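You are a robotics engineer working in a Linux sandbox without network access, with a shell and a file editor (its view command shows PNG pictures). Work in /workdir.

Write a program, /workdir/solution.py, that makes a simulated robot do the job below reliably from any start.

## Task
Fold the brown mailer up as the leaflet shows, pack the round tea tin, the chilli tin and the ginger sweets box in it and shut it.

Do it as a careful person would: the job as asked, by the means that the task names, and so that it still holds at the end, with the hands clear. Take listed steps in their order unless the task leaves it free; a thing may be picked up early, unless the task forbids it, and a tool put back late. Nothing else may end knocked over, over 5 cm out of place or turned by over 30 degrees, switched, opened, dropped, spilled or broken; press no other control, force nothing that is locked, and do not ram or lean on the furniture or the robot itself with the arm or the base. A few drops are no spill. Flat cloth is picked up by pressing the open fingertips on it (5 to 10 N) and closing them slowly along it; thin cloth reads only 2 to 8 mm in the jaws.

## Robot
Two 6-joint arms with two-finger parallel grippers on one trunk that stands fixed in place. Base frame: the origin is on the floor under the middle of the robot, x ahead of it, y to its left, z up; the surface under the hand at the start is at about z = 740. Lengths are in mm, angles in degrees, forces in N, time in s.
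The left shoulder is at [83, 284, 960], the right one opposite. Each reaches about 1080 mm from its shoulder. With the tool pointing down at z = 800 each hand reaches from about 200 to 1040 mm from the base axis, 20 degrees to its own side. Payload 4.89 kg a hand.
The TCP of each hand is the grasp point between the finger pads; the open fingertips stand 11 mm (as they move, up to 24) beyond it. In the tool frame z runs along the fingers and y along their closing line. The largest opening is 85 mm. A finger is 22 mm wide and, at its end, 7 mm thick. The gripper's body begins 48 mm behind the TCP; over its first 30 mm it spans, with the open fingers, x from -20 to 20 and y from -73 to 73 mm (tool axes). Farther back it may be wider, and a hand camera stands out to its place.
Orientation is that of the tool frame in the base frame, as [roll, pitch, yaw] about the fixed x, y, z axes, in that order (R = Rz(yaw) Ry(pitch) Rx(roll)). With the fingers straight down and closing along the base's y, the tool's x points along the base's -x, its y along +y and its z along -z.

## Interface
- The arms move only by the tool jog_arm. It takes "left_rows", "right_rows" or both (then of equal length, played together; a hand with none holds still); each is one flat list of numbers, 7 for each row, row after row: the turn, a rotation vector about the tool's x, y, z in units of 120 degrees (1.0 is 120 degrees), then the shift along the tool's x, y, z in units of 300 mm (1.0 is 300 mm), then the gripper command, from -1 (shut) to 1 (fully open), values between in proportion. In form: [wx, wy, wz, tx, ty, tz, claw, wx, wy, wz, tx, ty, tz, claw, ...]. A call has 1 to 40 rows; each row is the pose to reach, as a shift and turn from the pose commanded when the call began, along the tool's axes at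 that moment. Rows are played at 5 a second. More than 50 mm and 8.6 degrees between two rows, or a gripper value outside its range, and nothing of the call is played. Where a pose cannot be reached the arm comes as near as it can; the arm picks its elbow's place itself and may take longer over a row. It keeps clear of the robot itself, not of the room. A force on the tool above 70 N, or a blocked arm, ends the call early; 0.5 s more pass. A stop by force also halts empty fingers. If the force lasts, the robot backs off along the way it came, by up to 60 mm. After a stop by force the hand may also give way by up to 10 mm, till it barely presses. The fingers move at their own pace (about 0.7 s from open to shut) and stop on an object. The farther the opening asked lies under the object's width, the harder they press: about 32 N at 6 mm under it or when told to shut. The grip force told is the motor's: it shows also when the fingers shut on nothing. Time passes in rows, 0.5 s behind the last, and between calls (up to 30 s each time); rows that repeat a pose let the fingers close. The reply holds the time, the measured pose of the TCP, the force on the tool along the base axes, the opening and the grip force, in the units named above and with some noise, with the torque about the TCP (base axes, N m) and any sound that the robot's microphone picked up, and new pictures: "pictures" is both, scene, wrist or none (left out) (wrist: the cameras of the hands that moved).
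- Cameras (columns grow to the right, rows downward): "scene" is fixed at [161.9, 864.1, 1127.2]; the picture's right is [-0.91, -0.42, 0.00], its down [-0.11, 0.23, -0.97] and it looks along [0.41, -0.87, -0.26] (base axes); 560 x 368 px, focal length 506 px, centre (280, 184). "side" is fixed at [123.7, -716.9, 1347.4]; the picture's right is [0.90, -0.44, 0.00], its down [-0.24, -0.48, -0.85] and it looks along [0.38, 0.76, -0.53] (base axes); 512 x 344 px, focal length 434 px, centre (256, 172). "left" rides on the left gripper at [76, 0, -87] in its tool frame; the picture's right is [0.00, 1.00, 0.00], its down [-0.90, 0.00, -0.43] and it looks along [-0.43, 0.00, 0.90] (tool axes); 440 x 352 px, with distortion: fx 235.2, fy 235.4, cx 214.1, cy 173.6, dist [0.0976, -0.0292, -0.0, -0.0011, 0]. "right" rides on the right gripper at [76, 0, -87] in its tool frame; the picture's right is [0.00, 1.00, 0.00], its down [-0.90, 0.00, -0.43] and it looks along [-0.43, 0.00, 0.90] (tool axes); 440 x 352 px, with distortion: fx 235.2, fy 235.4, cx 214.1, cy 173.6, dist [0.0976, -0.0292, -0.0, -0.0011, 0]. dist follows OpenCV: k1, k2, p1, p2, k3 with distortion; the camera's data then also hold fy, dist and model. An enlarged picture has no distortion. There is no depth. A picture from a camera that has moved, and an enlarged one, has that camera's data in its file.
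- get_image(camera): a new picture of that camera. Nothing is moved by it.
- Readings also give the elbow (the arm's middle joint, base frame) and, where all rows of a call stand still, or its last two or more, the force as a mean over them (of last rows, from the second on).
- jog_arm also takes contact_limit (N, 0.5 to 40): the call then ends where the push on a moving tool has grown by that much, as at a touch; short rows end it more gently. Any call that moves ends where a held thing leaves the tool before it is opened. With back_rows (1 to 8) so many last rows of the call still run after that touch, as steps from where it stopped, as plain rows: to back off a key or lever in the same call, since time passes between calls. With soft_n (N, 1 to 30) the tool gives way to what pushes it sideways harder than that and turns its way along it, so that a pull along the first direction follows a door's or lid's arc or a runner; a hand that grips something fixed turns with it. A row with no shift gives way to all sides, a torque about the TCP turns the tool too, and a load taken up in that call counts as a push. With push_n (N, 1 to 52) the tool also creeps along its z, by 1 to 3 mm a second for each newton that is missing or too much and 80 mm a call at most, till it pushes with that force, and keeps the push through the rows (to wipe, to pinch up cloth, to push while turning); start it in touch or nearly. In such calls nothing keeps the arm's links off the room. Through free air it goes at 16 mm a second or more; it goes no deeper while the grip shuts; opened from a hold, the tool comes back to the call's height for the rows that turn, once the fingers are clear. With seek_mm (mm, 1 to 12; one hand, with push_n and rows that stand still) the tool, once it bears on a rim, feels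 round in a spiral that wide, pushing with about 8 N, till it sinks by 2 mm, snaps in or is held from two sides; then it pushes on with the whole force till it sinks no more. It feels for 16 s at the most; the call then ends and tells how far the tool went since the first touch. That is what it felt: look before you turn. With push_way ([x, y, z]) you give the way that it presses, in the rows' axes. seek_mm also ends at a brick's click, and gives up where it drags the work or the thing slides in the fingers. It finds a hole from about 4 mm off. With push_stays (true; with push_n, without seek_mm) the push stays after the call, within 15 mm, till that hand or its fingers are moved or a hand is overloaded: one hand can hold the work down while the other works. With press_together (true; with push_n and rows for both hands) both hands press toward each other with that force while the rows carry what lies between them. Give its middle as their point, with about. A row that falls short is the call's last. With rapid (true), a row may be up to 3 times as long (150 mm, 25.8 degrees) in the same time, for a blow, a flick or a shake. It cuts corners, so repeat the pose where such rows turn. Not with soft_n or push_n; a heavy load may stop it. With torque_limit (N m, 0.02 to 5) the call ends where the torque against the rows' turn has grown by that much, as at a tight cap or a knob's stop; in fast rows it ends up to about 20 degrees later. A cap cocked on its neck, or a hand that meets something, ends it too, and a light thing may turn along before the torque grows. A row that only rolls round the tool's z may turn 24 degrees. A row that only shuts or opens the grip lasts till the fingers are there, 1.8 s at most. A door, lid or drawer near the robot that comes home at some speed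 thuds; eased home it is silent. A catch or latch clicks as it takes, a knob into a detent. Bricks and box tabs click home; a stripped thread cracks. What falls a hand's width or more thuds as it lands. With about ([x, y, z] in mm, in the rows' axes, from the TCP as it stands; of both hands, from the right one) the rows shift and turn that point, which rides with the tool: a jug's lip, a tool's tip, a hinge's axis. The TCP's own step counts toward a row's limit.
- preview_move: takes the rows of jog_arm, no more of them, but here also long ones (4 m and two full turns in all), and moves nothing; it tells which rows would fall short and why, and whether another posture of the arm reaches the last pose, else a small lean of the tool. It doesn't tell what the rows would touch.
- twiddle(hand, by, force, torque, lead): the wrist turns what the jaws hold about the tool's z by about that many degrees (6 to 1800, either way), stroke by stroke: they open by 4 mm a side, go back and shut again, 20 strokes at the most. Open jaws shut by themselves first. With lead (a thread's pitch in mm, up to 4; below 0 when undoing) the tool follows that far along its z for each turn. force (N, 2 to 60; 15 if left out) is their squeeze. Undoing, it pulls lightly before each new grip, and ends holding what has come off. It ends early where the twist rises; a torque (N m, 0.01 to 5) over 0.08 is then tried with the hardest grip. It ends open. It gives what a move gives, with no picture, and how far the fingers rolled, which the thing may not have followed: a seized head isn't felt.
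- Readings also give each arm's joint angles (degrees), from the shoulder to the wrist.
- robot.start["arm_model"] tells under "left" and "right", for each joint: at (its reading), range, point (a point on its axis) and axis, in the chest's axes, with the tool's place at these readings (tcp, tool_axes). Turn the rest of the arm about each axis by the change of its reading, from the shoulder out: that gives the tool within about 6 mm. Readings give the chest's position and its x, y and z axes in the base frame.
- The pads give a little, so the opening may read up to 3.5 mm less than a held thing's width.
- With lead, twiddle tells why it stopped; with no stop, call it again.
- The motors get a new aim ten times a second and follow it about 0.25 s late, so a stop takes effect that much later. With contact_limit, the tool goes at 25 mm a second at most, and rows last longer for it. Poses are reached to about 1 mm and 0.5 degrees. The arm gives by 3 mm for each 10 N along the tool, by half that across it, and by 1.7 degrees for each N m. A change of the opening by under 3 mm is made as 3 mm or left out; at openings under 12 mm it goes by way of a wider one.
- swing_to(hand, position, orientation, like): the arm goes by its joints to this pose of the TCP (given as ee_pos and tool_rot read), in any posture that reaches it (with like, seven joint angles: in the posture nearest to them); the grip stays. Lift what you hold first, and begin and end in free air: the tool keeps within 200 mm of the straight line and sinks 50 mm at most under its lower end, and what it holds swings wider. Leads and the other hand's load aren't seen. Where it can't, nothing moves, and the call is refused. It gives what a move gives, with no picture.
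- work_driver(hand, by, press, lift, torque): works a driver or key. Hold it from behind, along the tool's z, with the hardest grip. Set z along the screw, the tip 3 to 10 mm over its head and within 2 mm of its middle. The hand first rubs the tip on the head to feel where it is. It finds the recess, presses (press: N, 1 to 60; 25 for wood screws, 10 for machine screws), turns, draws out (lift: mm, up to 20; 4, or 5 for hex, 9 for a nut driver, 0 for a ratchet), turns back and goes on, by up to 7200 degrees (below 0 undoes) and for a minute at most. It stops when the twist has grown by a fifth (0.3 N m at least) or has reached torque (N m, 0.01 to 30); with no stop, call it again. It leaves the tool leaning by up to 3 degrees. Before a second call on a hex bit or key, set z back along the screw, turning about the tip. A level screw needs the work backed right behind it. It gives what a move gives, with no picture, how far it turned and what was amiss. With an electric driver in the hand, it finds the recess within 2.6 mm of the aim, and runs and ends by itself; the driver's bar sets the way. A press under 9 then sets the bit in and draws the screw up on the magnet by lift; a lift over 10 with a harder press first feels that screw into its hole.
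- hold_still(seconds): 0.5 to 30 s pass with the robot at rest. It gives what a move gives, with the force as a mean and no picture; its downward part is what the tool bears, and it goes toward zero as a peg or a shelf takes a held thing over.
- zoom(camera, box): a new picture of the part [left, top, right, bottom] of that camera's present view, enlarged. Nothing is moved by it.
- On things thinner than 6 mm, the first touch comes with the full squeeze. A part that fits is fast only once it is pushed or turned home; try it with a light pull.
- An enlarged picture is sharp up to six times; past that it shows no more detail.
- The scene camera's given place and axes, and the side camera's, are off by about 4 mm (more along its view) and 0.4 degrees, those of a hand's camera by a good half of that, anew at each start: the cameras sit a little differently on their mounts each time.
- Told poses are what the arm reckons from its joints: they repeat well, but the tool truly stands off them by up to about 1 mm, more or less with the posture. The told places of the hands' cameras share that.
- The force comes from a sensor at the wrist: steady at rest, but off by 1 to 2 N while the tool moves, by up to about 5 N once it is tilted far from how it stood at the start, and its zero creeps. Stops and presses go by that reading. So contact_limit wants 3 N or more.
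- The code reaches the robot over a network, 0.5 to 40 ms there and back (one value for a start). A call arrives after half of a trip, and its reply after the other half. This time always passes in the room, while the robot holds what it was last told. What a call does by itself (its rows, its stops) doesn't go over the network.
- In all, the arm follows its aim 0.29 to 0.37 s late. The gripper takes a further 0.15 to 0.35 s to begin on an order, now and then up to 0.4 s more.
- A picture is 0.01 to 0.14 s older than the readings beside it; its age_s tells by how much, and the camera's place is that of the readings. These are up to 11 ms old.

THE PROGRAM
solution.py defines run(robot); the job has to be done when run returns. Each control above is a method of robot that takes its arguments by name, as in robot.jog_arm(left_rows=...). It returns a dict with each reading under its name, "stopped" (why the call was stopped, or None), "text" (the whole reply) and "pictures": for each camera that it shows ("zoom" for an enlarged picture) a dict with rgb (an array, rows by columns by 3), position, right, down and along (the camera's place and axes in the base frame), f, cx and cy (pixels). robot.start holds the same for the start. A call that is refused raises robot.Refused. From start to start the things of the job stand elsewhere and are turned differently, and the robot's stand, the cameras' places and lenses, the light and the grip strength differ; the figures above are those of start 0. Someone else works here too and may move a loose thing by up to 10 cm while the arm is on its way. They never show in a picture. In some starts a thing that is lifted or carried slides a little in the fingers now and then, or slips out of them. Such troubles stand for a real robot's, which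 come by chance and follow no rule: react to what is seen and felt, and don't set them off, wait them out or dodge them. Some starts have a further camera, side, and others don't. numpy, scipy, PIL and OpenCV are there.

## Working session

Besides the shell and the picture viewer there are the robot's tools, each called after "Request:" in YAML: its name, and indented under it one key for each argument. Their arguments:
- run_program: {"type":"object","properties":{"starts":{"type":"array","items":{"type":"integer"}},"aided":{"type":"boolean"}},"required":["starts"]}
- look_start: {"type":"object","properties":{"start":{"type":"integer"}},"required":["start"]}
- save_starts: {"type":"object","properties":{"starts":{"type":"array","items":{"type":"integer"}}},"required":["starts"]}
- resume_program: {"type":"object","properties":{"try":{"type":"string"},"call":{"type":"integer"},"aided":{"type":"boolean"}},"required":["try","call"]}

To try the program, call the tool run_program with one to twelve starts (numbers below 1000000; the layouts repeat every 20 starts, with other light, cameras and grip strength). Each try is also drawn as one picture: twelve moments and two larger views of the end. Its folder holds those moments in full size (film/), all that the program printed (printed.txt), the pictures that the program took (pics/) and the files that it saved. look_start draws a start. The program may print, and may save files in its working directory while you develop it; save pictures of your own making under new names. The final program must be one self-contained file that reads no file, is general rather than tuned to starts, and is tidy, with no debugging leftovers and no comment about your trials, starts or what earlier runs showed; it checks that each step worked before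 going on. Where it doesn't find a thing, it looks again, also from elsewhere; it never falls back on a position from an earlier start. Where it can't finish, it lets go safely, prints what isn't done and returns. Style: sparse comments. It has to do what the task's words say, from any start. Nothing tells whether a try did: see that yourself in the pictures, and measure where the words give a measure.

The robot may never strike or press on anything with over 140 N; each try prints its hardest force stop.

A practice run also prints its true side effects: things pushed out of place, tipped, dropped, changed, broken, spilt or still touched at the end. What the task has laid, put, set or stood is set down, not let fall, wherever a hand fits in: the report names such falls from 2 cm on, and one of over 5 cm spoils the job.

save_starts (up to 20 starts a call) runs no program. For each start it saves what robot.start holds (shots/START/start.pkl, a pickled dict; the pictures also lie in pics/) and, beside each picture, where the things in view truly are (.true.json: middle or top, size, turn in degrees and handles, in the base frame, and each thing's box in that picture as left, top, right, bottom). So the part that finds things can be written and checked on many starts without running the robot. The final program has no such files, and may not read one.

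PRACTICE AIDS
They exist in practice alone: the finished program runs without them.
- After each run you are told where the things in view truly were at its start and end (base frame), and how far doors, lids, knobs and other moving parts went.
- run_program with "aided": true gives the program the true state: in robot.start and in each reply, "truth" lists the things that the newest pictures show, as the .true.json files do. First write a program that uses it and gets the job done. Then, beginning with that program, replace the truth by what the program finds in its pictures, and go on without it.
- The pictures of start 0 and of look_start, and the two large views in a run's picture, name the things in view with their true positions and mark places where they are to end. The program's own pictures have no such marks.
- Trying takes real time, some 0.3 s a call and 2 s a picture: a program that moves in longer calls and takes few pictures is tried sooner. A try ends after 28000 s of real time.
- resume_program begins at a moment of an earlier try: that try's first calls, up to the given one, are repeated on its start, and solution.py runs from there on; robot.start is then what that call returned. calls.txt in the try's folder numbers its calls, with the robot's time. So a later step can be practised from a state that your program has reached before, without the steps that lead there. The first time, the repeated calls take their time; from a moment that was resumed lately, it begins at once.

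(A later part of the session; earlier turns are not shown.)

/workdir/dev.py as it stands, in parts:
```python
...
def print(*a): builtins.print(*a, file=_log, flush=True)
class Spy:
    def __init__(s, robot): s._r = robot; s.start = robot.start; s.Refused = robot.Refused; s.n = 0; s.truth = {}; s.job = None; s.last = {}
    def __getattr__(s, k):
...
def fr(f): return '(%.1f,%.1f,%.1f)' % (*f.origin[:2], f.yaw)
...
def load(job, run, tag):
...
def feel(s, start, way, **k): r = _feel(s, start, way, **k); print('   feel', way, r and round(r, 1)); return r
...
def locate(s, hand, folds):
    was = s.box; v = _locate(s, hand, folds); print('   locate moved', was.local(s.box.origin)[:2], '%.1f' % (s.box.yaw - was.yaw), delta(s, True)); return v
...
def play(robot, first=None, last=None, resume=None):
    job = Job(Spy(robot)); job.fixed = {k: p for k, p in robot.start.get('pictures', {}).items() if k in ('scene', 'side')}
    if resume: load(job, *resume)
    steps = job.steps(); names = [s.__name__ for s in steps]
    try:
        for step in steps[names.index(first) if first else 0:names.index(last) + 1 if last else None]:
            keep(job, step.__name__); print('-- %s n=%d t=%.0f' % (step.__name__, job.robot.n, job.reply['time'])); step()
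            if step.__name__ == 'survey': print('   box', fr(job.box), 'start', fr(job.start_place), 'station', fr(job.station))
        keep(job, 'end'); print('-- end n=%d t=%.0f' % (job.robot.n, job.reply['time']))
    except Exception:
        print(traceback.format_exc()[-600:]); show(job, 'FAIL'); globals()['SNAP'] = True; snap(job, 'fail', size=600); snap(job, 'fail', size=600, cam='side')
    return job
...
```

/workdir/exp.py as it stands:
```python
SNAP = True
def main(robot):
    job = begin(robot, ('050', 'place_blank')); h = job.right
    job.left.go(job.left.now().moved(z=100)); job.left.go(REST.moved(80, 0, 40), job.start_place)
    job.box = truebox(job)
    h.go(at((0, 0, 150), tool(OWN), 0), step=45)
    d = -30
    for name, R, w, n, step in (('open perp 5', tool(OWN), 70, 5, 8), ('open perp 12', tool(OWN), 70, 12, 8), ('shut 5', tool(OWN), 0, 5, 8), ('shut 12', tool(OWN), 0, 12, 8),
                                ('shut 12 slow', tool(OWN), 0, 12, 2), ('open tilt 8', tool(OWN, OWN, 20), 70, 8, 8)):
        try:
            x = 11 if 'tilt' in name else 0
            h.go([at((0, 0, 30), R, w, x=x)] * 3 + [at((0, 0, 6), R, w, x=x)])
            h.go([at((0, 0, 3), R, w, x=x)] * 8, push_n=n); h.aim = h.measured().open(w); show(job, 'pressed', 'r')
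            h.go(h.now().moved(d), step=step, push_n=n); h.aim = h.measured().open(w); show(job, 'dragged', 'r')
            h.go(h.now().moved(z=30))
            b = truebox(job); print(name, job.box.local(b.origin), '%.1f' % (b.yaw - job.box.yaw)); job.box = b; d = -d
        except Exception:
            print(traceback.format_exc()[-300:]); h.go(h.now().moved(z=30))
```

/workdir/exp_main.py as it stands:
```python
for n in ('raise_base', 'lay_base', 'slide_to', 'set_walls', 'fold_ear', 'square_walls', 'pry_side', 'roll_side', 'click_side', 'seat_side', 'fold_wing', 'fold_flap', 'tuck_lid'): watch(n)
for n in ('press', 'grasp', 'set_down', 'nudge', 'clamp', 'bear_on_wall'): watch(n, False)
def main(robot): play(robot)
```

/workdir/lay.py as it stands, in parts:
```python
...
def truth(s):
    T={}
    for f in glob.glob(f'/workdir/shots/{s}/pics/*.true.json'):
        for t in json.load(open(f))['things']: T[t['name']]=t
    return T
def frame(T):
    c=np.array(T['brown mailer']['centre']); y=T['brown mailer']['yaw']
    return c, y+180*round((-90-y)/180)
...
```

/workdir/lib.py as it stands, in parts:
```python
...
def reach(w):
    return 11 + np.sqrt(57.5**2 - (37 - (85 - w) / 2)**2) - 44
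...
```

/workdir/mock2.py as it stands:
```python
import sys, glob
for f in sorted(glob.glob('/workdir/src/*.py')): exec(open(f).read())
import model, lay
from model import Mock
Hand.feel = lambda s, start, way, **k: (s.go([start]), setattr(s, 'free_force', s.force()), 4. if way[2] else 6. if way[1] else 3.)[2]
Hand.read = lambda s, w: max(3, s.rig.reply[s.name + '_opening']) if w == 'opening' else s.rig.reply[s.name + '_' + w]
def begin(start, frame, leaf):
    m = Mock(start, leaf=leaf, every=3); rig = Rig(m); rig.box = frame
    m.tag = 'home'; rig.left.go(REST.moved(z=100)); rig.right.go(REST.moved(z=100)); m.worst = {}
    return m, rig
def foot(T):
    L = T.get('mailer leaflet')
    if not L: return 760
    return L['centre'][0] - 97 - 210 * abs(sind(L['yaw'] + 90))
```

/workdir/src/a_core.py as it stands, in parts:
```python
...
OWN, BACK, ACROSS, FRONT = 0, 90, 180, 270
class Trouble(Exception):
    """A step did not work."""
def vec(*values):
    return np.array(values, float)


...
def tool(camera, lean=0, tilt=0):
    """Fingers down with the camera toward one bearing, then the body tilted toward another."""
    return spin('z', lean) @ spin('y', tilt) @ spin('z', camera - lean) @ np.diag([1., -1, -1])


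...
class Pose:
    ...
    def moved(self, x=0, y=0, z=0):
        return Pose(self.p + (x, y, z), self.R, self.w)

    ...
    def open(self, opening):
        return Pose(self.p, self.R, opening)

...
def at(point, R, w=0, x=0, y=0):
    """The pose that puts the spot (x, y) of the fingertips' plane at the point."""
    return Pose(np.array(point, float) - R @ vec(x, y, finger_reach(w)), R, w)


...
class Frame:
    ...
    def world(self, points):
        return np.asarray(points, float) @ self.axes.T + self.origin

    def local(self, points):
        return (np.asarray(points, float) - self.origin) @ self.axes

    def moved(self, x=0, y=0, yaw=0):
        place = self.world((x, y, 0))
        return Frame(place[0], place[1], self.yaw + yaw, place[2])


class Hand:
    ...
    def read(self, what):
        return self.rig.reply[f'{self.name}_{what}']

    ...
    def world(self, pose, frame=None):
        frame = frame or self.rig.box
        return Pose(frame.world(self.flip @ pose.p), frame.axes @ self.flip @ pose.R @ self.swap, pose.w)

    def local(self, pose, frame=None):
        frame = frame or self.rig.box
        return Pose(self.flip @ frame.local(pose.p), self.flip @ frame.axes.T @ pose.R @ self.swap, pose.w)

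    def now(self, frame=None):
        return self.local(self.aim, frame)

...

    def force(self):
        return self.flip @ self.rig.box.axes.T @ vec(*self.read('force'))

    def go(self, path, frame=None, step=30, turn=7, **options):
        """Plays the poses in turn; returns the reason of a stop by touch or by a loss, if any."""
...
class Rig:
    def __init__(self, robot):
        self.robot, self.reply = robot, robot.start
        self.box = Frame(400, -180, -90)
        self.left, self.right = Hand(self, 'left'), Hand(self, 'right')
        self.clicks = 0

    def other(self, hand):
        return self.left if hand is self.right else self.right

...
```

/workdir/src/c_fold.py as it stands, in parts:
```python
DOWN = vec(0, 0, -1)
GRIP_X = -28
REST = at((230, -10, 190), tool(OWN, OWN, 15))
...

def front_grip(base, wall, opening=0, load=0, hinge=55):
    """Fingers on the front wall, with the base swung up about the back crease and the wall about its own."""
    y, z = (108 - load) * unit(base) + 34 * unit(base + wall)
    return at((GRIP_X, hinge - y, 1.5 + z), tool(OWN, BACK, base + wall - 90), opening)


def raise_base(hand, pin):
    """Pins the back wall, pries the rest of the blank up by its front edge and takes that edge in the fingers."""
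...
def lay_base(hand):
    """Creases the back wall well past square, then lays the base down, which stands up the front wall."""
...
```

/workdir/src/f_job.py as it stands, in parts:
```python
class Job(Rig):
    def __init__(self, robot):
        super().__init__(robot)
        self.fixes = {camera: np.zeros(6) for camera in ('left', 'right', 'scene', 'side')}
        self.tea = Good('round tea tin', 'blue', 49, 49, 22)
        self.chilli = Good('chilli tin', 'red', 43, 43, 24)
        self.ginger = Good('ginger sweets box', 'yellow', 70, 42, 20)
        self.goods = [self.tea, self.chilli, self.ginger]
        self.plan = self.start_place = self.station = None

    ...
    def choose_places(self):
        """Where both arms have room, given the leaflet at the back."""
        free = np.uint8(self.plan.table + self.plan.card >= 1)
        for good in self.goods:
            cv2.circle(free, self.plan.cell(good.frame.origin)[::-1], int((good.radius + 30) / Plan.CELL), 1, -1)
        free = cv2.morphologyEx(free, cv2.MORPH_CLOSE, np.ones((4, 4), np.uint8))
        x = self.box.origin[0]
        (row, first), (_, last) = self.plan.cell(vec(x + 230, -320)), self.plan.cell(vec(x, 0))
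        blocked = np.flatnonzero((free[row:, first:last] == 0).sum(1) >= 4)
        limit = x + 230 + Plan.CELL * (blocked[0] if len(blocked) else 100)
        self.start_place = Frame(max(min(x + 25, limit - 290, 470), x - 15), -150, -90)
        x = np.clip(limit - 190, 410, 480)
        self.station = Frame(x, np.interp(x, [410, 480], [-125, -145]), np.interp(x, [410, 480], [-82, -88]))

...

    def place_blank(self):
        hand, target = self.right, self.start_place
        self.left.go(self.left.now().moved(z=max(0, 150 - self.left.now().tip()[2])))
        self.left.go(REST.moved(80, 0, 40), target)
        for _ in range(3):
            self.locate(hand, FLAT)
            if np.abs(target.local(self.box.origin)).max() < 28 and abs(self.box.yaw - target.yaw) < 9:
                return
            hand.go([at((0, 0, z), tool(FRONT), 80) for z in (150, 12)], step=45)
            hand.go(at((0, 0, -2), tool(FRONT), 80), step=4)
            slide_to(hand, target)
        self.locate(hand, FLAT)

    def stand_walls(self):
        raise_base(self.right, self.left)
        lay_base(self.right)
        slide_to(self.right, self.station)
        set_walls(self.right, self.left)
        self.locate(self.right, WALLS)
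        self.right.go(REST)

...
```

View /workdir/v/m.png

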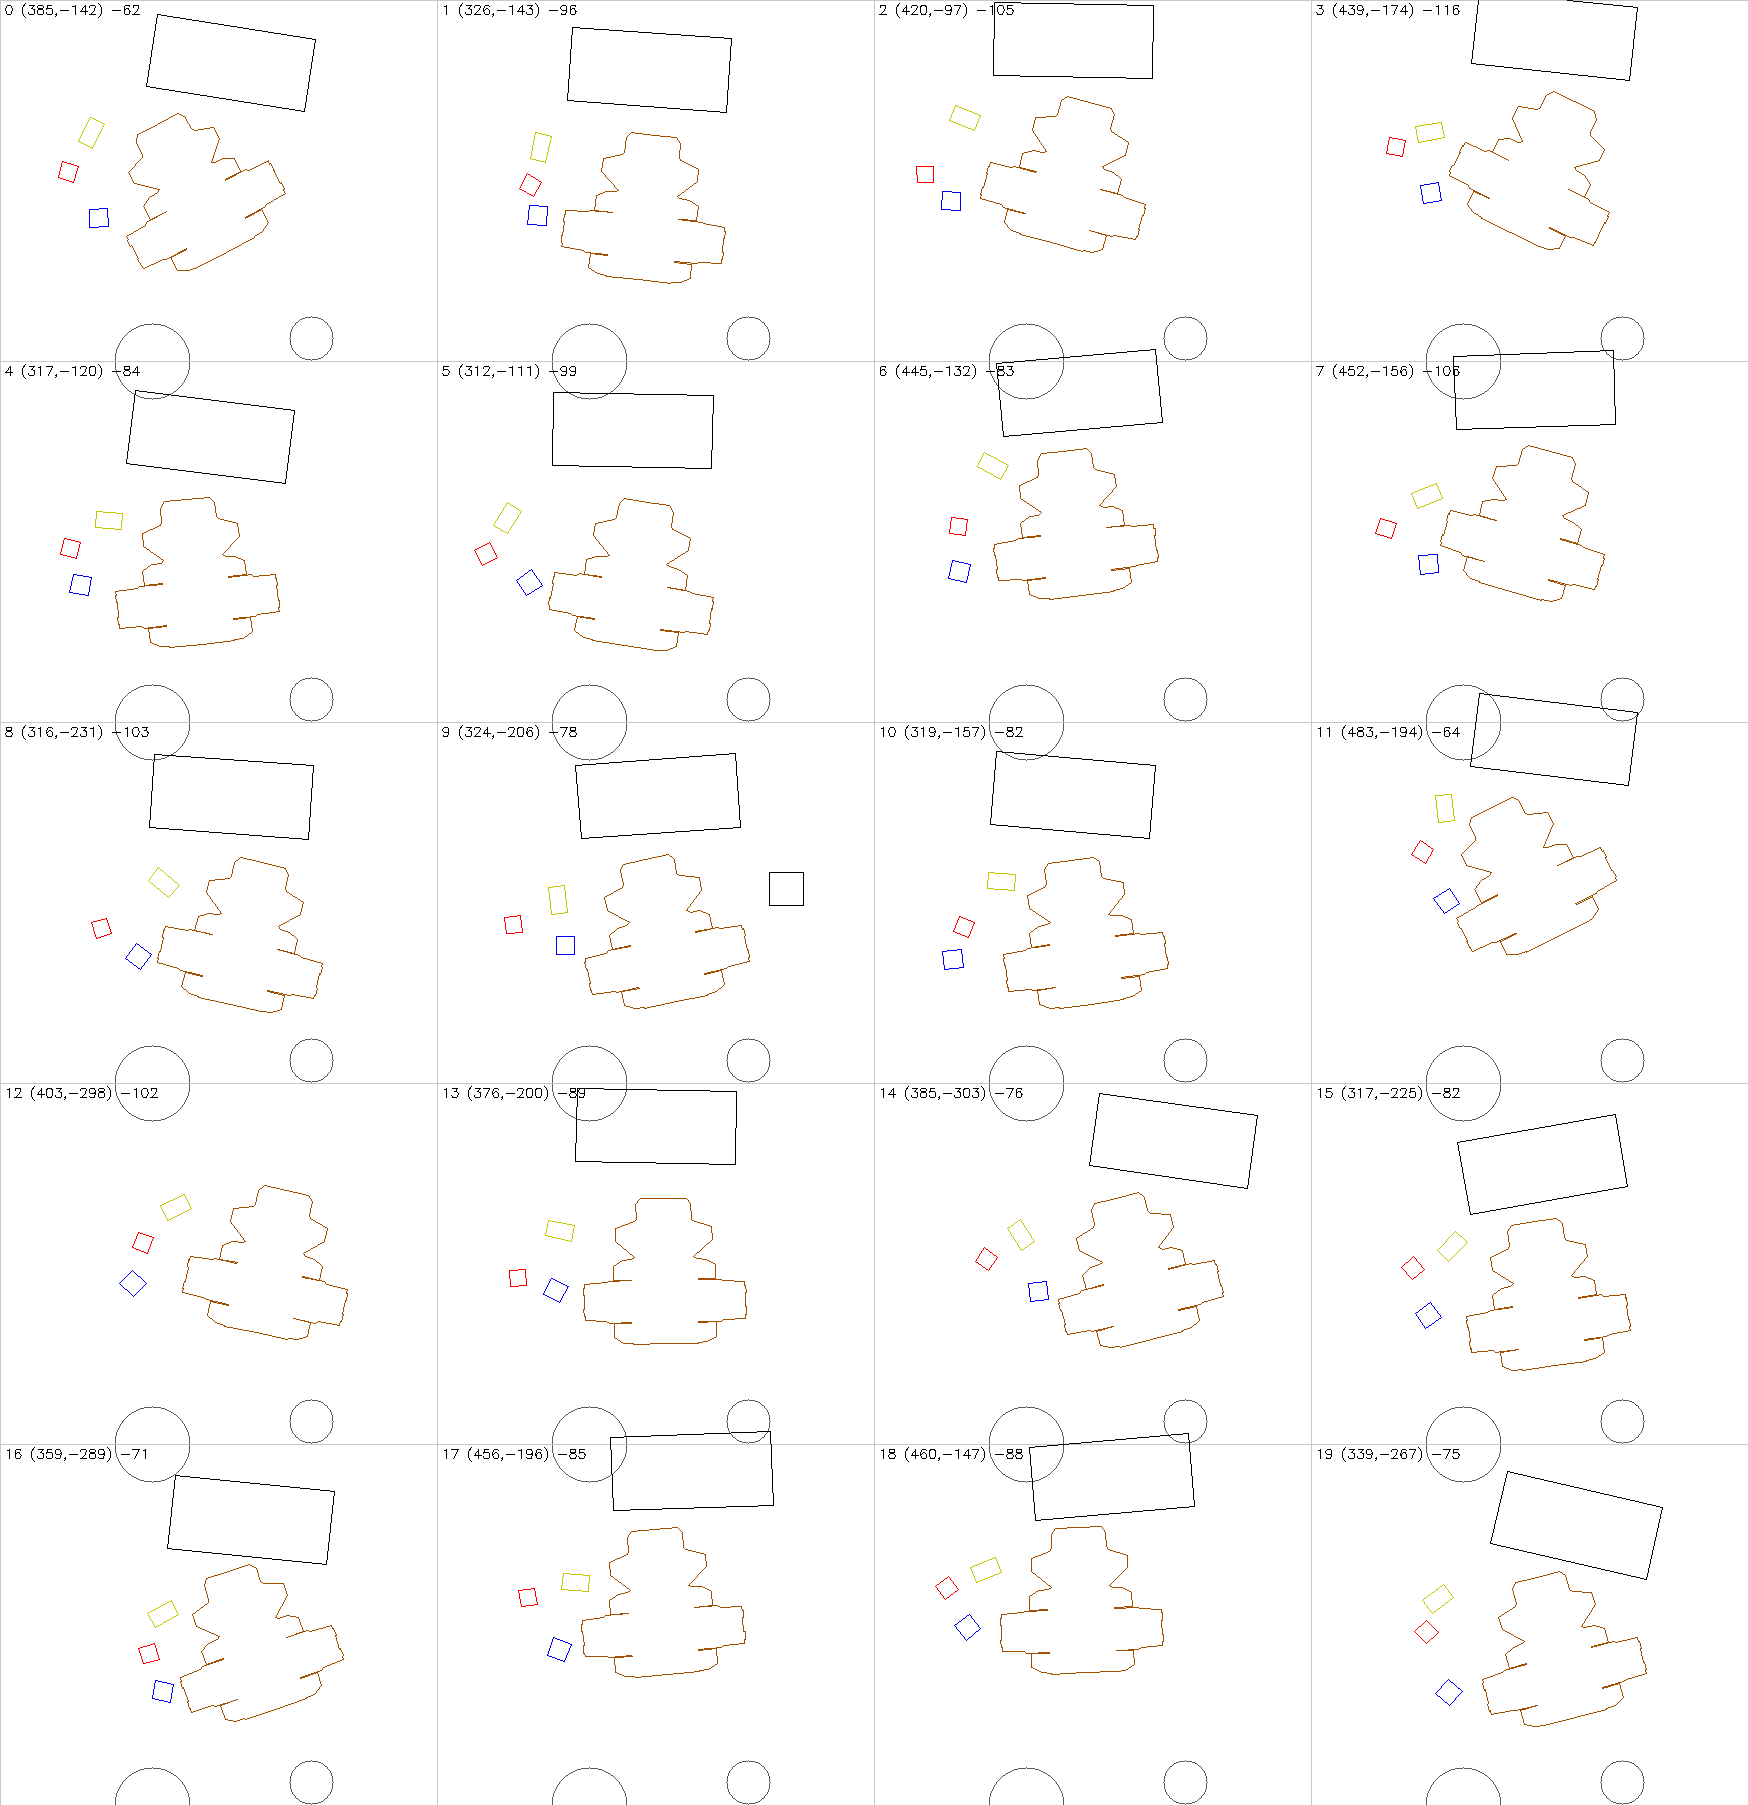

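```bash
cd /workdir && cat > t10.py <<'EOF'
exec(open('mock2.py').read())
from multiprocessing import Pool
def room(f): return np.linalg.norm(f.world((GRIP_X,-120,0))[:2]-(60,-420))
def course(f, need):
    fs=[f]
    while room(fs[-1])<need:
        g=fs[-1]; fs.append(g.moved(0,53,-np.clip(g.yaw+90,0,1.1)).moved(-10,1.8-53))
    return fs
def one(s):
    T=lay.truth(s); c,yaw=lay.frame(T); f=Frame(c[0],c[1],yaw); fs=course(f,float(sys.argv[1])); g=fs[-1]
    m, rig = begin(18, g, foot(T)); h = rig.right; o = rig.other(h); m.tag='all'
    if len(fs)>1:
        for k in fs: h.go(at((213,0,1),tool(OWN),60,x=-11),k)
        h.go(h.now().moved(z=100)); h.go(REST.moved(z=100))
    raise_base(h, o); lay_base(h); w=m.worst['all']
    tip=max(g.world((x,270,0))[0] for x in (-60,60))
    return '%2d (%.0f,%.0f,%.0f)->(%.0f,%.0f,%.0f) r%.0f gap %.0f '%(s,*f.origin[:2],f.yaw,*g.origin[:2],g.yaw,room(g),foot(T)-tip)+' | '.join('%s %.0f %s'%(k,*w[k]) for k in ('ik','lim','elb','self','trunk','pair','leaf'))
with Pool(8) as p: print('\n'.join(p.map(one,range(20))))
EOF
nproc; time python3 t10.py 340
```

```text
2
 0 (385,-142,-62)->(375,-110,-65) r345 gap 8 ik -0 l | lim 15 r2 | elb 68 r | self 102 r:upper/w2 | trunk 212 r | pair 35 hand/hand | leaf 96 r
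 1 (326,-143,-96)->(326,-143,-96) r351 gap 54 ik -0 r | lim 16 r2 | elb 92 r | self 83 r:fore/hand | trunk 175 r | pair 35 hand/hand | leaf 102 r
 2 (420,-97,-105)->(420,-97,-105) r457 gap 46 ik -0 l | lim 30 r2 | elb 71 l | self 79 r:fore/hand | trunk 208 r | pair 35 hand/hand | leaf 82 l
 3 (439,-174,-116)->(439,-174,-116) r430 gap 29 ik -0 r | lim 27 r2 | elb 35 l | self 79 r:fore/hand | trunk 248 r | pair 35 hand/hand | leaf 38 l
 4 (317,-120,-84)->(317,-120,-84) r343 gap 36 ik -0 r | lim 15 r2 | elb 86 r | self 86 r:fore/hand | trunk 169 r | pair 35 hand/hand | leaf 92 r
 5 (312,-111,-99)->(312,-111,-99) r381 gap 78 ik -0 r | lim 21 r2 | elb 93 r | self 71 r:sh2/hand | trunk 148 r | pair 35 hand/hand | leaf 126 r
 6 (445,-132,-83)->(445,-132,-83) r399 gap 29 ik -0 r | lim 23 r2 | elb 61 r | self 94 r:fore/hand | trunk 242 r | pair 35 hand/hand | leaf 88 r
 7 (452,-156,-106)->(452,-156,-106) r431 gap 41 ik -0 l | lim 29 r2 | elb 55 l | self 83 r:fore/hand | trunk 249 r | pair 35 hand/hand | leaf 74 l
 8 (316,-231,-103)->(340,-175,-103) r344 gap 25 ik -0 r | lim -7 r2 | elb 80 l | self -38 r:upper/w2 | trunk 171 r | pair 35 hand/hand | leaf 69 l
 9 (324,-206,-78)->(326,-128,-86) r343 gap 43 ik -0 l | lim 7 r2 | elb 86 r | self 52 r:upper/w2 | trunk 176 r | pair 35 hand/hand | leaf 96 r
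10 (319,-157,-82)->(321,-124,-85) r344 gap 47 ik -0 l | lim 6 r2 | elb 86 r | self 49 r:upper/w2 | trunk 171 r | pair 35 hand/hand | leaf 100 r
11 (483,-194,-64)->(483,-194,-64) r362 gap 29 ik -0 r | lim 18 r2 | elb 56 r | self 109 r:fore/hand | trunk 245 l | pair 35 hand/hand | leaf 116 r
12 (403,-298,-102)->(426,-242,-102) r344 gap 57 ik -0 l | lim 10 r2 | elb 54 l | self 72 r:upper/w2 | trunk 246 r | pair 35 hand/hand | leaf 101 l
13 (376,-200,-89)->(381,-169,-90) r344 gap 83 ik -0 r | lim 11 r2 | elb 81 r | self 78 r:upper/w2 | trunk 217 r | pair 35 hand/hand | leaf 125 r
14 (385,-303,-76)->(391,-169,-89) r348 gap 10 ik -0 r | lim 14 r2 | elb 79 r | self 90 r:fore/hand | trunk 223 r | pair 35 hand/hand | leaf 62 r
15 (317,-225,-82)->(326,-137,-90) r344 gap 6 ik -0 l | lim 3 r2 | elb 89 r | self 30 r:upper/w2 | trunk 177 r | pair 35 hand/hand | leaf 57 r
16 (359,-289,-71)->(354,-144,-85) r340 gap 3 ik -0 l | lim 11 r2 | elb 82 r | self 77 r:upper/w2 | trunk 198 r | pair 35 hand/hand | leaf 61 r
17 (456,-196,-85)->(456,-196,-85) r365 gap 43 ik -0 r | lim 18 r2 | elb 66 r | self 101 r:fore/hand | trunk 274 r | pair 35 hand/hand | leaf 97 r
18 (460,-147,-88)->(460,-147,-88) r407 gap 17 ik -0 r | lim 25 r2 | elb 61 r | self 92 r:fore/hand | trunk 255 r | pair 35 hand/hand | leaf 69 r
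19 (339,-267,-75)->(342,-133,-88) r350 gap -22 ik -0 l | lim 7 r2 | elb 85 r | self 56 r:upper/w2 | trunk 185 r | pair 35 hand/hand | leaf 35 r
real	0m10.837s
user	0m17.069s
sys	0m0.444s
```

```bash
cd /workdir && cat > t10.py <<'EOF'
exec(open('mock2.py').read())
def room(f): return np.linalg.norm(f.world((GRIP_X,-120,0))[:2]-(60,-420))
def course(f, need):
    fs=[f]
    while room(fs[-1])<need:
        g=fs[-1]; fs.append(g.moved(0,53,-np.clip(g.yaw+90,0,1.1)).moved(-10,1.5-53))
    return fs
for s in (8,15,9,19):
  for cam,lean in ((OWN,15),(OWN,25),(OWN,35),(ACROSS,25)):
    T=lay.truth(s); c,yaw=lay.frame(T); f=Frame(c[0],c[1],yaw); fs=course(f,340); g=fs[-1]
    m, rig = begin(18, g, foot(T)); h = rig.right; o = rig.other(h); m.tag='all'; m.every=1
    R=tool(cam,ACROSS,lean); x=-11 if cam==OWN else 11
    h.go(at((100,0,200),R,60,x=x),f); h.go(at((222,0,30),R,60,x=x),f)
    for k in fs: h.go(at((213,0,1),R,60,x=x),k)
    w=m.worst['all']
    print('%2d %d %d '%(s,cam,lean)+' | '.join('%s %.0f %s'%(k,*w[k]) for k in ('ik','lim','elb','self','trunk','w2')))
EOF
python3 t10.py
```

```text
 8 0 15 ik -0 r | lim -5 r2 | elb 133 r | self -25 r:upper/w2 | trunk 232 r | w2 75 r
 8 0 25 ik -0 r | lim -2 r2 | elb 132 r | self -4 r:sh2/w2 | trunk 234 r | w2 65 r
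 8 0 35 ik -0 r | lim 2 r2 | elb 132 r | self 21 r:upper/w2 | trunk 226 r | w2 55 r
 8 180 25 ik -0 r | lim -99 r5 | elb 128 r | self -4 r:sh2/w2 | trunk 187 r | w2 65 r
15 0 15 ik -0 r | lim 5 r2 | elb 131 r | self 38 r:upper/w2 | trunk 300 r | w2 75 r
15 0 25 ik -0 r | lim 5 r2 | elb 130 r | self 42 r:upper/w2 | trunk 285 r | w2 65 r
15 0 35 ik -0 r | lim 6 r2 | elb 130 r | self 42 r:fore/hand | trunk 265 r | w2 55 r
15 180 25 ik -0 r | lim 5 r2 | elb 129 r | self 43 r:upper/w2 | trunk 250 r | w2 65 r
 9 0 15 ik -0 r | lim 8 r2 | elb 129 r | self 59 r:upper/w2 | trunk 305 r | w2 75 r
 9 0 25 ik -0 r | lim 8 r2 | elb 129 r | self 63 r:upper/w2 | trunk 281 r | w2 65 r
 9 0 35 ik -0 r | lim 9 r2 | elb 128 r | self 45 r:fore/hand | trunk 260 r | w2 55 r
 9 180 25 ik -0 r | lim 8 r2 | elb 128 r | self 64 r:upper/w2 | trunk 273 r | w2 65 r
19 0 15 ik -0 r | lim 8 r2 | elb 129 r | self 63 r:upper/w2 | trunk 307 r | w2 75 r
19 0 25 ik -0 r | lim 9 r2 | elb 128 r | self 67 r:upper/w2 | trunk 305 r | w2 65 r
19 0 35 ik -0 r | lim 10 r2 | elb 128 r | self 44 r:fore/hand | trunk 292 r | w2 55 r
19 180 25 ik -0 r | lim 9 r2 | elb 128 r | self 67 r:upper/w2 | trunk 267 r | w2 65 r
```

```bash
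cd /workdir && cat > t10.py <<'EOF'
exec(open('mock2.py').read())
def room(f): return np.linalg.norm(f.world((GRIP_X,-120,0))[:2]-(60,-420))
def course(f, need):
    fs=[f]
    while room(fs[-1])<need:
        g=fs[-1]; fs.append(g.moved(0,53,-np.clip(g.yaw+90,0,1.1)).moved(-10,1.5-53))
    return fs
for s in (8,15,9,19,16,14,12,0):
  for cam,lean in ((OWN,0),(ACROSS,0),(ACROSS,15),(OWN,15)):
    T=lay.truth(s); c,yaw=lay.frame(T); f=Frame(c[0],c[1],yaw); fs=course(f,340); g=fs[-1]
    m, rig = begin(18, g, foot(T)); h = rig.left; o = rig.other(h); m.tag='all'; m.every=1
    o.go(at((400, 120, 350), tool(FRONT), 85),f); m.worst={}
    R=tool(cam,OWN,lean); x=11 if cam==OWN else -11
    h.go(at((0,0,200),tool(FRONT),60),f); h.go(at((-100,0,200),R,60,x=x),f); h.go(at((-222,0,30),R,60,x=x),f)
    for k in fs: h.go(at((-213,0,1),R,60,x=x),k)
    w=m.worst['all']
    print('%2d %d %d '%(s,cam,lean)+' | '.join('%s %.0f %s'%(k,*w[k]) for k in ('ik','lim','elb','self','trunk','w2','pair')))
EOF
python3 t10.py
```

```text
 8 0 0 ik -0 l | lim 25 l2 | elb 27 l | self 101 l:fore/hand | trunk 170 l | w2 77 l | pair -50 w2/sh2
 8 180 0 ik -0 l | lim 25 l2 | elb 27 l | self 115 l:fore/hand | trunk 170 l | w2 77 l | pair -50 w2/sh2
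 8 180 15 ik -0 l | lim 31 l5 | elb 52 l | self 115 l:fore/hand | trunk 184 l | w2 77 l | pair -38 w2/sh2
 8 0 15 ik -0 l | lim 50 l1 | elb 52 l | self 115 l:fore/hand | trunk 184 l | w2 77 l | pair -38 w2/sh2
15 0 0 ik -0 l | lim 5 l2 | elb 7 l | self 105 l:fore/hand | trunk 191 l | w2 78 l | pair 22 w2/sh2
15 180 0 ik -0 l | lim 4 l2 | elb 6 l | self 115 l:fore/hand | trunk 191 l | w2 78 l | pair 22 w2/sh2
15 180 15 ik -0 l | lim 14 l5 | elb 47 l | self 115 l:fore/hand | trunk 191 l | w2 78 l | pair 26 w2/sh2
15 0 15 ik -0 l | lim 42 l2 | elb 47 l | self 114 l:fore/hand | trunk 191 l | w2 78 l | pair 26 w2/sh2
 9 0 0 ik -0 l | lim 20 l2 | elb 22 l | self 107 l:fore/hand | trunk 186 l | w2 78 l | pair 48 w2/sh2
 9 180 0 ik -0 l | lim 12 l5 | elb 21 l | self 114 l:fore/hand | trunk 186 l | w2 78 l | pair 49 w2/sh2
 9 180 15 ik -0 l | lim 12 l5 | elb 52 l | self 114 l:fore/hand | trunk 186 l | w2 78 l | pair 54 w2/sh2
 9 0 15 ik -0 l | lim 40 l2 | elb 52 l | self 114 l:fore/hand | trunk 186 l | w2 78 l | pair 54 w2/sh2
19 0 0 ik -40 l | lim 11 l2 | elb 13 l | self 105 l:fore/hand | trunk 201 l | w2 78 l | pair 46 hand/upper
19 180 0 ik -41 l | lim -59 l2 | elb -57 l | self 114 l:fore/hand | trunk 201 l | w2 78 l | pair 45 hand/upper
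19 180 15 ik -0 l | lim 9 l5 | elb 23 l | self 114 l:fore/hand | trunk 201 l | w2 78 l | pair 46 hand/upper
19 0 15 ik -0 l | lim 22 l2 | elb 24 l | self 113 l:fore/hand | trunk 201 l | w2 78 l | pair 42 hand/upper
16 0 0 ik -71 l | lim -2 l2 | elb -0 l | self 106 l:fore/hand | trunk 210 l | w2 78 l | pair 54 hand/upper
16 180 0 ik -68 l | lim -2 l2 | elb -0 l | self 114 l:fore/hand | trunk 210 l | w2 78 l | pair 54 hand/upper
16 180 15 ik -11 l | lim -18 l2 | elb -16 l | self 114 l:fore/hand | trunk 210 l | w2 78 l | pair 54 hand/upper
16 0 15 ik -12 l | lim -1 l2 | elb 1 l | self 113 l:fore/hand | trunk 210 l | w2 78 l | pair 54 hand/upper
14 0 0 ik -87 l | lim -41 l2 | elb -39 l | self 100 l:fore/hand | trunk 233 l | w2 78 l | pair 71 hand/upper
14 180 0 ik -87 l | lim -41 l2 | elb -39 l | self 114 l:fore/hand | trunk 233 l | w2 78 l | pair 71 hand/upper
14 180 15 ik -32 l | lim -7 l2 | elb -5 l | self 114 l:fore/hand | trunk 235 l | w2 78 l | pair 71 hand/upper
14 0 15 ik -31 l | lim -62 l2 | elb -60 l | self 114 l:fore/hand | trunk 231 l | w2 78 l | pair 71 hand/upper
12 0 0 ik -64 l | lim -5 l2 | elb -3 l | self 100 l:fore/hand | trunk 201 l | w2 77 l | pair 11 w2/sh2
12 180 0 ik -64 l | lim -4 l2 | elb -2 l | self 114 l:fore/hand | trunk 201 l | w2 77 l | pair 11 w2/sh2
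12 180 15 ik -11 l | lim -1 l2 | elb 1 l | self 115 l:fore/hand | trunk 218 l | w2 77 l | pair 35 w2/sh2
12 0 15 ik -9 l | lim -41 l2 | elb -39 l | self 115 l:fore/hand | trunk 218 l | w2 77 l | pair 34 w2/sh2
 0 0 0 ik -0 l | lim 35 l2 | elb 37 l | self 114 l:fore/hand | trunk 191 l | w2 83 l | pair 124 w2/hand
 0 180 0 ik -0 l | lim 5 l5 | elb 37 l | self 114 l:fore/hand | trunk 191 l | w2 83 l | pair 123 w2/hand
 0 180 15 ik -0 l | lim 6 l5 | elb 60 l | self 114 l:fore/hand | trunk 191 l | w2 83 l | pair 147 hand/upper
 0 0 15 ik -0 l | lim 38 l2 | elb 60 l | self 113 l:fore/hand | trunk 191 l | w2 83 l | pair 144 hand/upper
```

```bash
cd /workdir && python3 -c "
import pickle
for s in (0,5,8,15,95,55):
    d=pickle.load(open(f'shots/{s}/start.pkl','rb')); m=d['arm_model']['right']
    if s==0: print(d.keys(), m)
    print(d['chest position'], str(m)[:200])
"; sed -n 1,25p kin.py
```

```text
dict_keys(['stopped', 'text', 'time', 'left_ee_pos', 'left_tool_rot', 'left_force', 'left_moment', 'left_opening', 'left_finger_force', 'left_joint angles', 'left_elbow', 'right_ee_pos', 'right_tool_rot', 'right_force', 'right_moment', 'right_opening', 'right_finger_force', 'right_joint angles', 'right_elbow', 'chest position', 'chest axes', 'pictures', 'arm_model']) {'at': [14.16, 6.76, 0.0, 99.83, 106.69, 90.03, 14.19], 'range': [[-170.0, 170.0], [-95.0, 112.0], [0.0, 0.0], [2.0, 164.0], [-66.0, 273.0], [-170.0, 170.0], [-175.0, 175.0]], 'point': [[60.0, -420.0, 0.0], [26.2, -286.2, 0.0], [26.2, -286.2, 0.0], [106.8, -401.0, 422.0], [471.0, -309.1, 310.1], [440.0, -185.9, 310.1], [537.1, -161.5, 210.3]], 'axis': [[0.0, 0.0, 1.0], [-0.2446, 0.9696, 0.0], [0.0, 0.0, 0.0], [-0.2446, 0.9696, 0.0], [0.2446, -0.9696, 0.0], [-0.9696, -0.2446, -0.0017], [0.0018, -0.0001, -1.0]], 'slides':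 [False, False, False, False, False, False, False], 'tcp': [537.4, -161.5, 68.3], 'tool_axes': [[-1.0, 0.0004, -0.0018], [0.0004, 1.0, -0.0001], [0.0018, -0.0001, -1.0]]}
[-0.1, -0.1, 960.1] {'at': [14.16, 6.76, 0.0, 99.83, 106.69, 90.03, 14.19], 'range': [[-170.0, 170.0], [-95.0, 112.0], [0.0, 0.0], [2.0, 164.0], [-66.0, 273.0], [-170.0, 170.0], [-175.0, 175.0]], 'point': [[60.0, -420.0,
[-0.2, -0.2, 960.1] {'at': [9.26, 5.8, 0.0, 94.66, 100.43, 89.99, 9.26], 'range': [[-170.0, 170.0], [-95.0, 112.0], [0.0, 0.0], [2.0, 164.0], [-66.0, 273.0], [-170.0, 170.0], [-175.0, 175.0]], 'point': [[60.0, -420.0, 0.
[0.1, -0.1, 960.0] {'at': [-10.41, -9.22, 0.0, 113.28, 104.07, 89.98, -10.41], 'range': [[-170.0, 170.0], [-95.0, 112.0], [0.0, 0.0], [2.0, 164.0], [-66.0, 273.0], [-170.0, 170.0], [-175.0, 175.0]], 'point': [[60.0, -42
[-0.1, 0.1, 960.0] {'at': [-17.58, 5.98, 0.0, 96.05, 102.13, 89.91, -17.54], 'range': [[-170.0, 170.0], [-95.0, 112.0], [0.0, 0.0], [2.0, 164.0], [-66.0, 273.0], [-170.0, 170.0], [-175.0, 175.0]], 'point': [[60.0, -420.
[-0.0, 0.1, 960.0] {'at': [-12.44, 6.42, 0.0, 98.72, 105.2, 90.01, -12.36], 'range': [[-170.0, 170.0], [-95.0, 112.0], [0.0, 0.0], [2.0, 164.0], [-66.0, 273.0], [-170.0, 170.0], [-175.0, 175.0]], 'point': [[60.0, -420.0
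[-0.0, -0.0, 960.0] {'at': [-13.18, 5.84, 0.0, 104.86, 110.73, 90.05, -13.13], 'range': [[-170.0, 170.0], [-95.0, 112.0], [0.0, 0.0], [2.0, 164.0], [-66.0, 273.0], [-170.0, 170.0], [-175.0, 175.0]], 'point': [[60.0, -420
import numpy as np, pickle
from scipy.spatial.transform import Rotation as Rot
IDX = [0, 1, 3, 4, 5, 6]
def rod(a, t):
    K = np.array([[0, -a[2], a[1]], [a[2], 0, -a[0]], [-a[1], a[0], 0]])
    return np.eye(3) + np.sin(t) * K + (1 - np.cos(t)) * K @ K
class Arm:
    def __init__(s, start, h):
        m = start['arm_model'][h]; c = np.array(start['chest position'])
        s.q0 = np.array(m['at'])[IDX]; s.rng = np.array(m['range'])[IDX]
        s.P = np.array(m['point'])[IDX] + c; s.A = np.array(m['axis'])[IDX]; s.A /= np.linalg.norm(s.A, axis=1)[:, None]
        s.tcp = np.array(m['tcp']) + c; s.R = np.array(m['tool_axes']).T; s.h = h
    def fk(s, q):
        R, t = np.eye(3), np.zeros(3); P, Ax = [], []
        for i in range(6):
            P.append(R @ s.P[i] + t); Ax.append(R @ s.A[i])
            Ri = rod(s.A[i], np.radians(q[i] - s.q0[i]))
            t = t + R @ (s.P[i] - Ri @ s.P[i]); R = R @ Ri
        return R @ s.tcp + t, R @ s.R, np.array(P), np.array(Ax)
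    def ik(s, p, R, q):
        q = np.array(q, float)
        for _ in range(40):
            p0, R0, P, Ax = s.fk(q)
            e = np.r_[p - p0, 300 * Rot.from_matrix(R @ R0.T).as_rotvec()]
            if np.abs(e).max() < 0.05: break
```

```bash
cd /workdir && python3 - <<'EOF'
import re
p='src/c_fold.py'; s=open(p).read()
s=s.replace('''def front_grip(base''','''def cramped(hand, frame, margin=0):
    """Whether the blank's front edge is too near the shoulder for the hand to lift it."""
    return hand.reach(frame.world((GRIP_X, -120, 0))) < 332 + margin


def push_blank(hand):
    """Pushes the flat blank to the left by an edge, on a course that keeps it against both fingers."""
    course = [hand.rig.box]
    by_end = course[0].yaw > -92 and hand.reach(course[0].world((211, 0, 0))) > 280
    edge, y, opening = (213.7, 0, 58) if by_end else (134.7, 78, 16)
    while cramped(hand, course[-1], 14):
        skew = course[-1].yaw + 90
        turn = -np.clip(skew, 0, 1.1) if by_end else np.clip(-skew, 0, 0.8)
        drift = 1.5 if by_end else 2 * turn - 1.7
        course.append(course[-1].moved(y=53, yaw=turn).moved(-10, drift - 53))

    def fingers(x, z):
        return at((x, y, z), tool(OWN, ACROSS, 12), opening, x=-11)

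    hand.go([fingers(edge - 25, 130), fingers(edge - 25, 12)], step=45)
    depth = hand.feel(fingers(edge - 25, 7), DOWN)
    if depth is None:
        raise Trouble('the blank was not felt')
    z = 4.7 - depth
    hand.go([fingers(edge - 25, 10), fingers(edge + 6, 10), fingers(edge + 6, z), fingers(edge + 6, z)], step=15)
    hand.go([hand.local(hand.world(fingers(edge, z), frame)) for frame in course], step=12)
    hand.rig.box = course[-1]
    hand.go([fingers(edge + 5, z + 1), fingers(edge + 5, 60)])


def front_grip(base''',1)
open(p,'w').write(s)
p='src/a_core.py'; s=open(p).read()
s=s.replace('''    def force(self):''','''    def reach(self, point):
        """Level distance from the shoulder's upright axis."""
        return np.linalg.norm(point[:2] - self.rig.shoulders[self.name][:2])

    def force(self):''')
s=s.replace('''        self.box = Frame(400, -180, -90)
''','''        self.shoulders = {name: vec(*robot.start['arm_model'][name]['point'][0]) for name in ('left', 'right')}
        self.box = Frame(400, -180, -90)
''')
open(p,'w').write(s)
p='src/f_job.py'; s=open(p).read()
a=s.index('    def place_blank'); b=s.index('    def stand_walls')
s=s[:a]+'''    def place_blank(self):
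        self.left.go(self.left.now().moved(z=max(0, 150 - self.left.now().tip()[2])))
        self.left.go(REST.moved(80, 0, 40), self.station)
        for _ in range(4):
            self.locate(self.right, FLAT)
            if not cramped(self.right, self.box):
                return
            push_blank(self.right)
        raise Trouble('the blank could not be brought within reach')

'''+s[b:]
s=s.replace("        self.start_place = Frame(max(min(x + 25, limit - 290, 470), x - 15), -150, -90)\n","").replace("self.plan = self.start_place = self.station = None","self.plan = self.station = None")
open(p,'w').write(s)
p='dev.py'; s=open(p).read()
s=s.replace("'start', fr(job.start_place), ","")
s=s.replace("s.start = robot.start;","s.start = dict(robot.start); s.start.setdefault('arm_model', {'left': {'point': [[60, 420, 0]]}, 'right': {'point': [[60, -420, 0]]}});")
open(p,'w').write(s)
EOF
sed -i "s/for n in ('raise_base',/for n in ('push_blank', 'raise_base',/; s/def main(robot): play(robot)//" exp_main.py
cat exp_main.py > exp.py; echo "def main(robot): play(robot, 'place_blank', None, ('050', 'place_blank'))" >> exp.py; cat exp.py
```

```text
for n in ('push_blank', 'raise_base', 'lay_base', 'slide_to', 'set_walls', 'fold_ear', 'square_walls', 'pry_side', 'roll_side', 'click_side', 'seat_side', 'fold_wing', 'fold_flap', 'tuck_lid'): watch(n)
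for n in ('press', 'grasp', 'set_down', 'nudge', 'clamp', 'bear_on_wall'): watch(n, False)

def main(robot): play(robot, 'place_blank', None, ('050', 'place_blank'))
```

Request:
resume_program:
  try: "050_start16"
  call: 64
  aided: true

```text
start 16: the program ran to its end; ended at 163 s after 36 calls; force stops 0; side effects: parcel back is still touched; picture: runs/052_start16/film.png
truly, at the start (base frame, mm): brown mailer middle [359.0, -289.0, 741.0], turned -71.0 degrees; round tea tin middle [299.0, -29.0, 751.0], turned 169.0 degrees; brown mailer inside top [362.0, -288.0, 743.0], turned -71.0 degrees; chilli tin middle [398.0, 8.0, 752.0], turned -73.0 degrees; ginger sweets box middle [502.0, -30.0, 750.0], turned 119.0 degrees; mailer leaflet middle [750.0, -261.0, 873.0], turned -96.0 degrees; brown mailer tuck flap middle [590.0, -212.0, 741.0], turned to -0.0 degrees (shut 90.0, open 0.0); brown mailer left lid wing middle [485.0, -143.0, 741.0], turned to 0.0 degrees (shut 90.0, open 0.0); brown mailer right back ear middle [471.0, -366.0, 741.0], turned to 0.0 degrees (shut 90.0, open 0.0); brown mailer right inner wall middle [417.0, -463.0, 741.0], turned to 0.0 degrees (shut 90.0, open 0.0); brown mailer right lid wing middle [547.0, -330.0, 741.0], turned to 0.0 degrees (shut 90.0, open 0.0); brown mailer right wall top middle [407.0, -432.0, 741.0], turned to 0.0 degrees (shut 90.0, open 0.0); brown mailer right outer wall middle [396.0, -401.0, 741.0], turned to -0.0 degrees (shut 90.0, open 0.0); brown mailer lid middle [516.0, -237.0, 741.0], turned to -0.0 degrees (shut 90.0, open 0.0); brown mailer back wall middle [438.0, -263.0, 741.0], turned to -0.0 degrees (shut 90.0, open 0.0); brown mailer right front ear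 middle [315.0, -418.0, 741.0], turned to -0.0 degrees (shut 90.0, open 0.0)
truly, at the end (base frame, mm): brown mailer middle [352.0, -133.0, 755.0], turned -87.0 degrees; round tea tin middle [451.0, 180.0, 751.0], turned 168.0 degrees; brown mailer inside top [357.0, -133.0, 755.0], turned -87.0 degrees; chilli tin middle [370.0, 170.0, 752.0], turned -73.0 degrees; ginger sweets box middle [641.0, 90.0, 750.0], turned -180.0 degrees; brown mailer left back ear middle [427.0, -20.0, 742.0], turned to 0.4 degrees (shut 90.0, open 0.0); brown mailer back wall middle [434.0, -128.0, 742.0], turned to 13.7 degrees (shut 90.0, open 0.0); brown mailer left lid wing middle [511.0, -25.0, 742.0], turned to 0.7 degrees (shut 90.0, open 0.0); brown mailer lid middle [516.0, -123.0, 742.0], turned to 0.5 degrees (shut 90.0, open 0.0); brown mailer left outer wall middle [346.0, -15.0, 755.0], turned to 1.7 degrees (shut 90.0, open 0.0); brown mailer left wall top middle [344.0, 18.0, 756.0], turned to 0.0 degrees (shut 90.0, open 0.0); brown mailer tuck flap middle [594.0, -119.0, 742.0], turned to -0.0 degrees (shut 90.0, open 0.0); brown mailer front wall middle [274.0, -137.0, 780.0], turned to 11.1 degrees (shut 90.0, open 0.0); brown mailer left inner wall middle [343.0, 50.0, 757.0], turned to -0.0 degrees (shut 90.0, open 0.0); brown mailer right lid wing middle [522.0, -222.0, 742.0], turned to 0.1 degrees (shut 90.0, open 0.0); brown mailer right back ear middle [439.0, -237.0, 742.0], turned to 0.1 degrees (shut 90.0, open 0.0)
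truly, parts that move: brown mailer tuck flap turns from 90 (shut) to 0 (open) degrees: -0 at the start, -0 to -0 on the way, -0 at the end; brown mailer left lid wing turns from 90 (shut) to 0 (open) degrees: 0 at the start, 0 to 0.7 on the way, 0.7 at the end; brown mailer right back ear turns from 90 (shut) to 0 (open) degrees: 0 at the start, 0 to 0.1 on the way, 0.1 at the end; brown mailer right inner wall turns from 90 (shut) to 0 (open) degrees: 0 at the start, 0 to 0 on the way, -0 at the end; brown mailer right lid wing turns from 90 (shut) to 0 (open) degrees: 0 at the start, 0 to 0.1 on the way, 0.1 at the end; brown mailer right wall top turns from 90 (shut) to 0 (open) degrees: 0 at the start, 0 to 0 on the way, -0 at the end; brown mailer right outer wall turns from 90 (shut) to 0 (open) degrees: -0 at the start, -0 to -0 on the way, 0 at the end; brown mailer lid turns from 90 (shut) to 0 (open) degrees: -0 at the start, -0 to 0.5 on the way, 0.5 at the end
```

```bash
cd /workdir && ./L
```

```text
/workdir/runs/052_start16
-- place_blank n=64 t=97
   fit (359.5,-288.2,-71.5) share 0.70 
   locate moved [0.1 1.3] -0.2 box[0.6 -0.7 0.5 0.0]
   feel [0.0 0.0 -1.0] 3.8
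[77] push_blank r | r [229.7 -0.4 62.4] F[0.8 -0.1 1.1] w58
   <78 push_blankr> box[-0.3 -3.6 -0.1 0.0]
   fit (350.6,-131.2,-86.9) share 0.70 
   locate moved [-2.1 -1.9] -0.0 box[1.7 -1.7 -0.1 0.0]
-- stand_walls n=81 t=126
   feel [0.0 0.0 -1.0] 4.0
   feel [0.0 1.0 0.0] 7.5

  File "dev.py", line 80, in play
    keep(job, step.__name__); print('-- %s n=%d t=%.0f' % (step.__name__, job.robot.n, job.reply['time'])); step()
                                                                                                            ~~~~^^
  File "sol.py", line 957, in stand_walls
    raise_base(self.right, self.left)
    ~~~~~~~~~~^^^^^^^^^^^^^^^^^^^^^^^
  File "dev.py", line 57, in g
    r = f(hand, *a, **k); job = hand.rig
  File "sol.py", line 520, in raise_base
    raise Trouble('the front wall is not in the fingers')
Trouble: the front wall is not in the fingers

[98] FAIL | l [43.6 93.3 5.7] F[-0.5 0.4 24.9] w0 | r [-28.2 17.1 136.5] F[0.6 -0.3 -0.1] w0
   <99 fail> box[1.9 0.1 -0.1 14.0], back 14, front 11
   <100 fail> 
```

```bash
cd /workdir && ./M 2 0.8 fail; sed -n 80,102p runs/052*/calls.txt; ls runs/052*/film; grep -n "def raise_base" -A45 steps.py | head -90
```

```text
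80 126.4 s jog_arm
81 126.4 s get_image
82 129.9 s jog_arm
83 131.6 s jog_arm
84 135.7 s jog_arm
85 136.9 s jog_arm
86 138.2 s jog_arm
87 139.5 s jog_arm
88 140.8 s jog_arm
89 141.9 s jog_arm
90 143.4 s jog_arm
91 144.7 s jog_arm
92 146.0 s jog_arm
93 147.3 s jog_arm
94 148.6 s jog_arm
95 149.9 s jog_arm
96 155.8 s jog_arm
97 158.3 s jog_arm
98 163.2 s jog_arm
99 163.2 s zoom
100 163.3 s zoom
00_96s.png
01_102s.png
02_109s.png
03_109s.png
04_116s.png
05_123s.png
06_130s.png
07_137s.png
08_145s.png
09_145s.png
10_156s.png
11_163s.png
```

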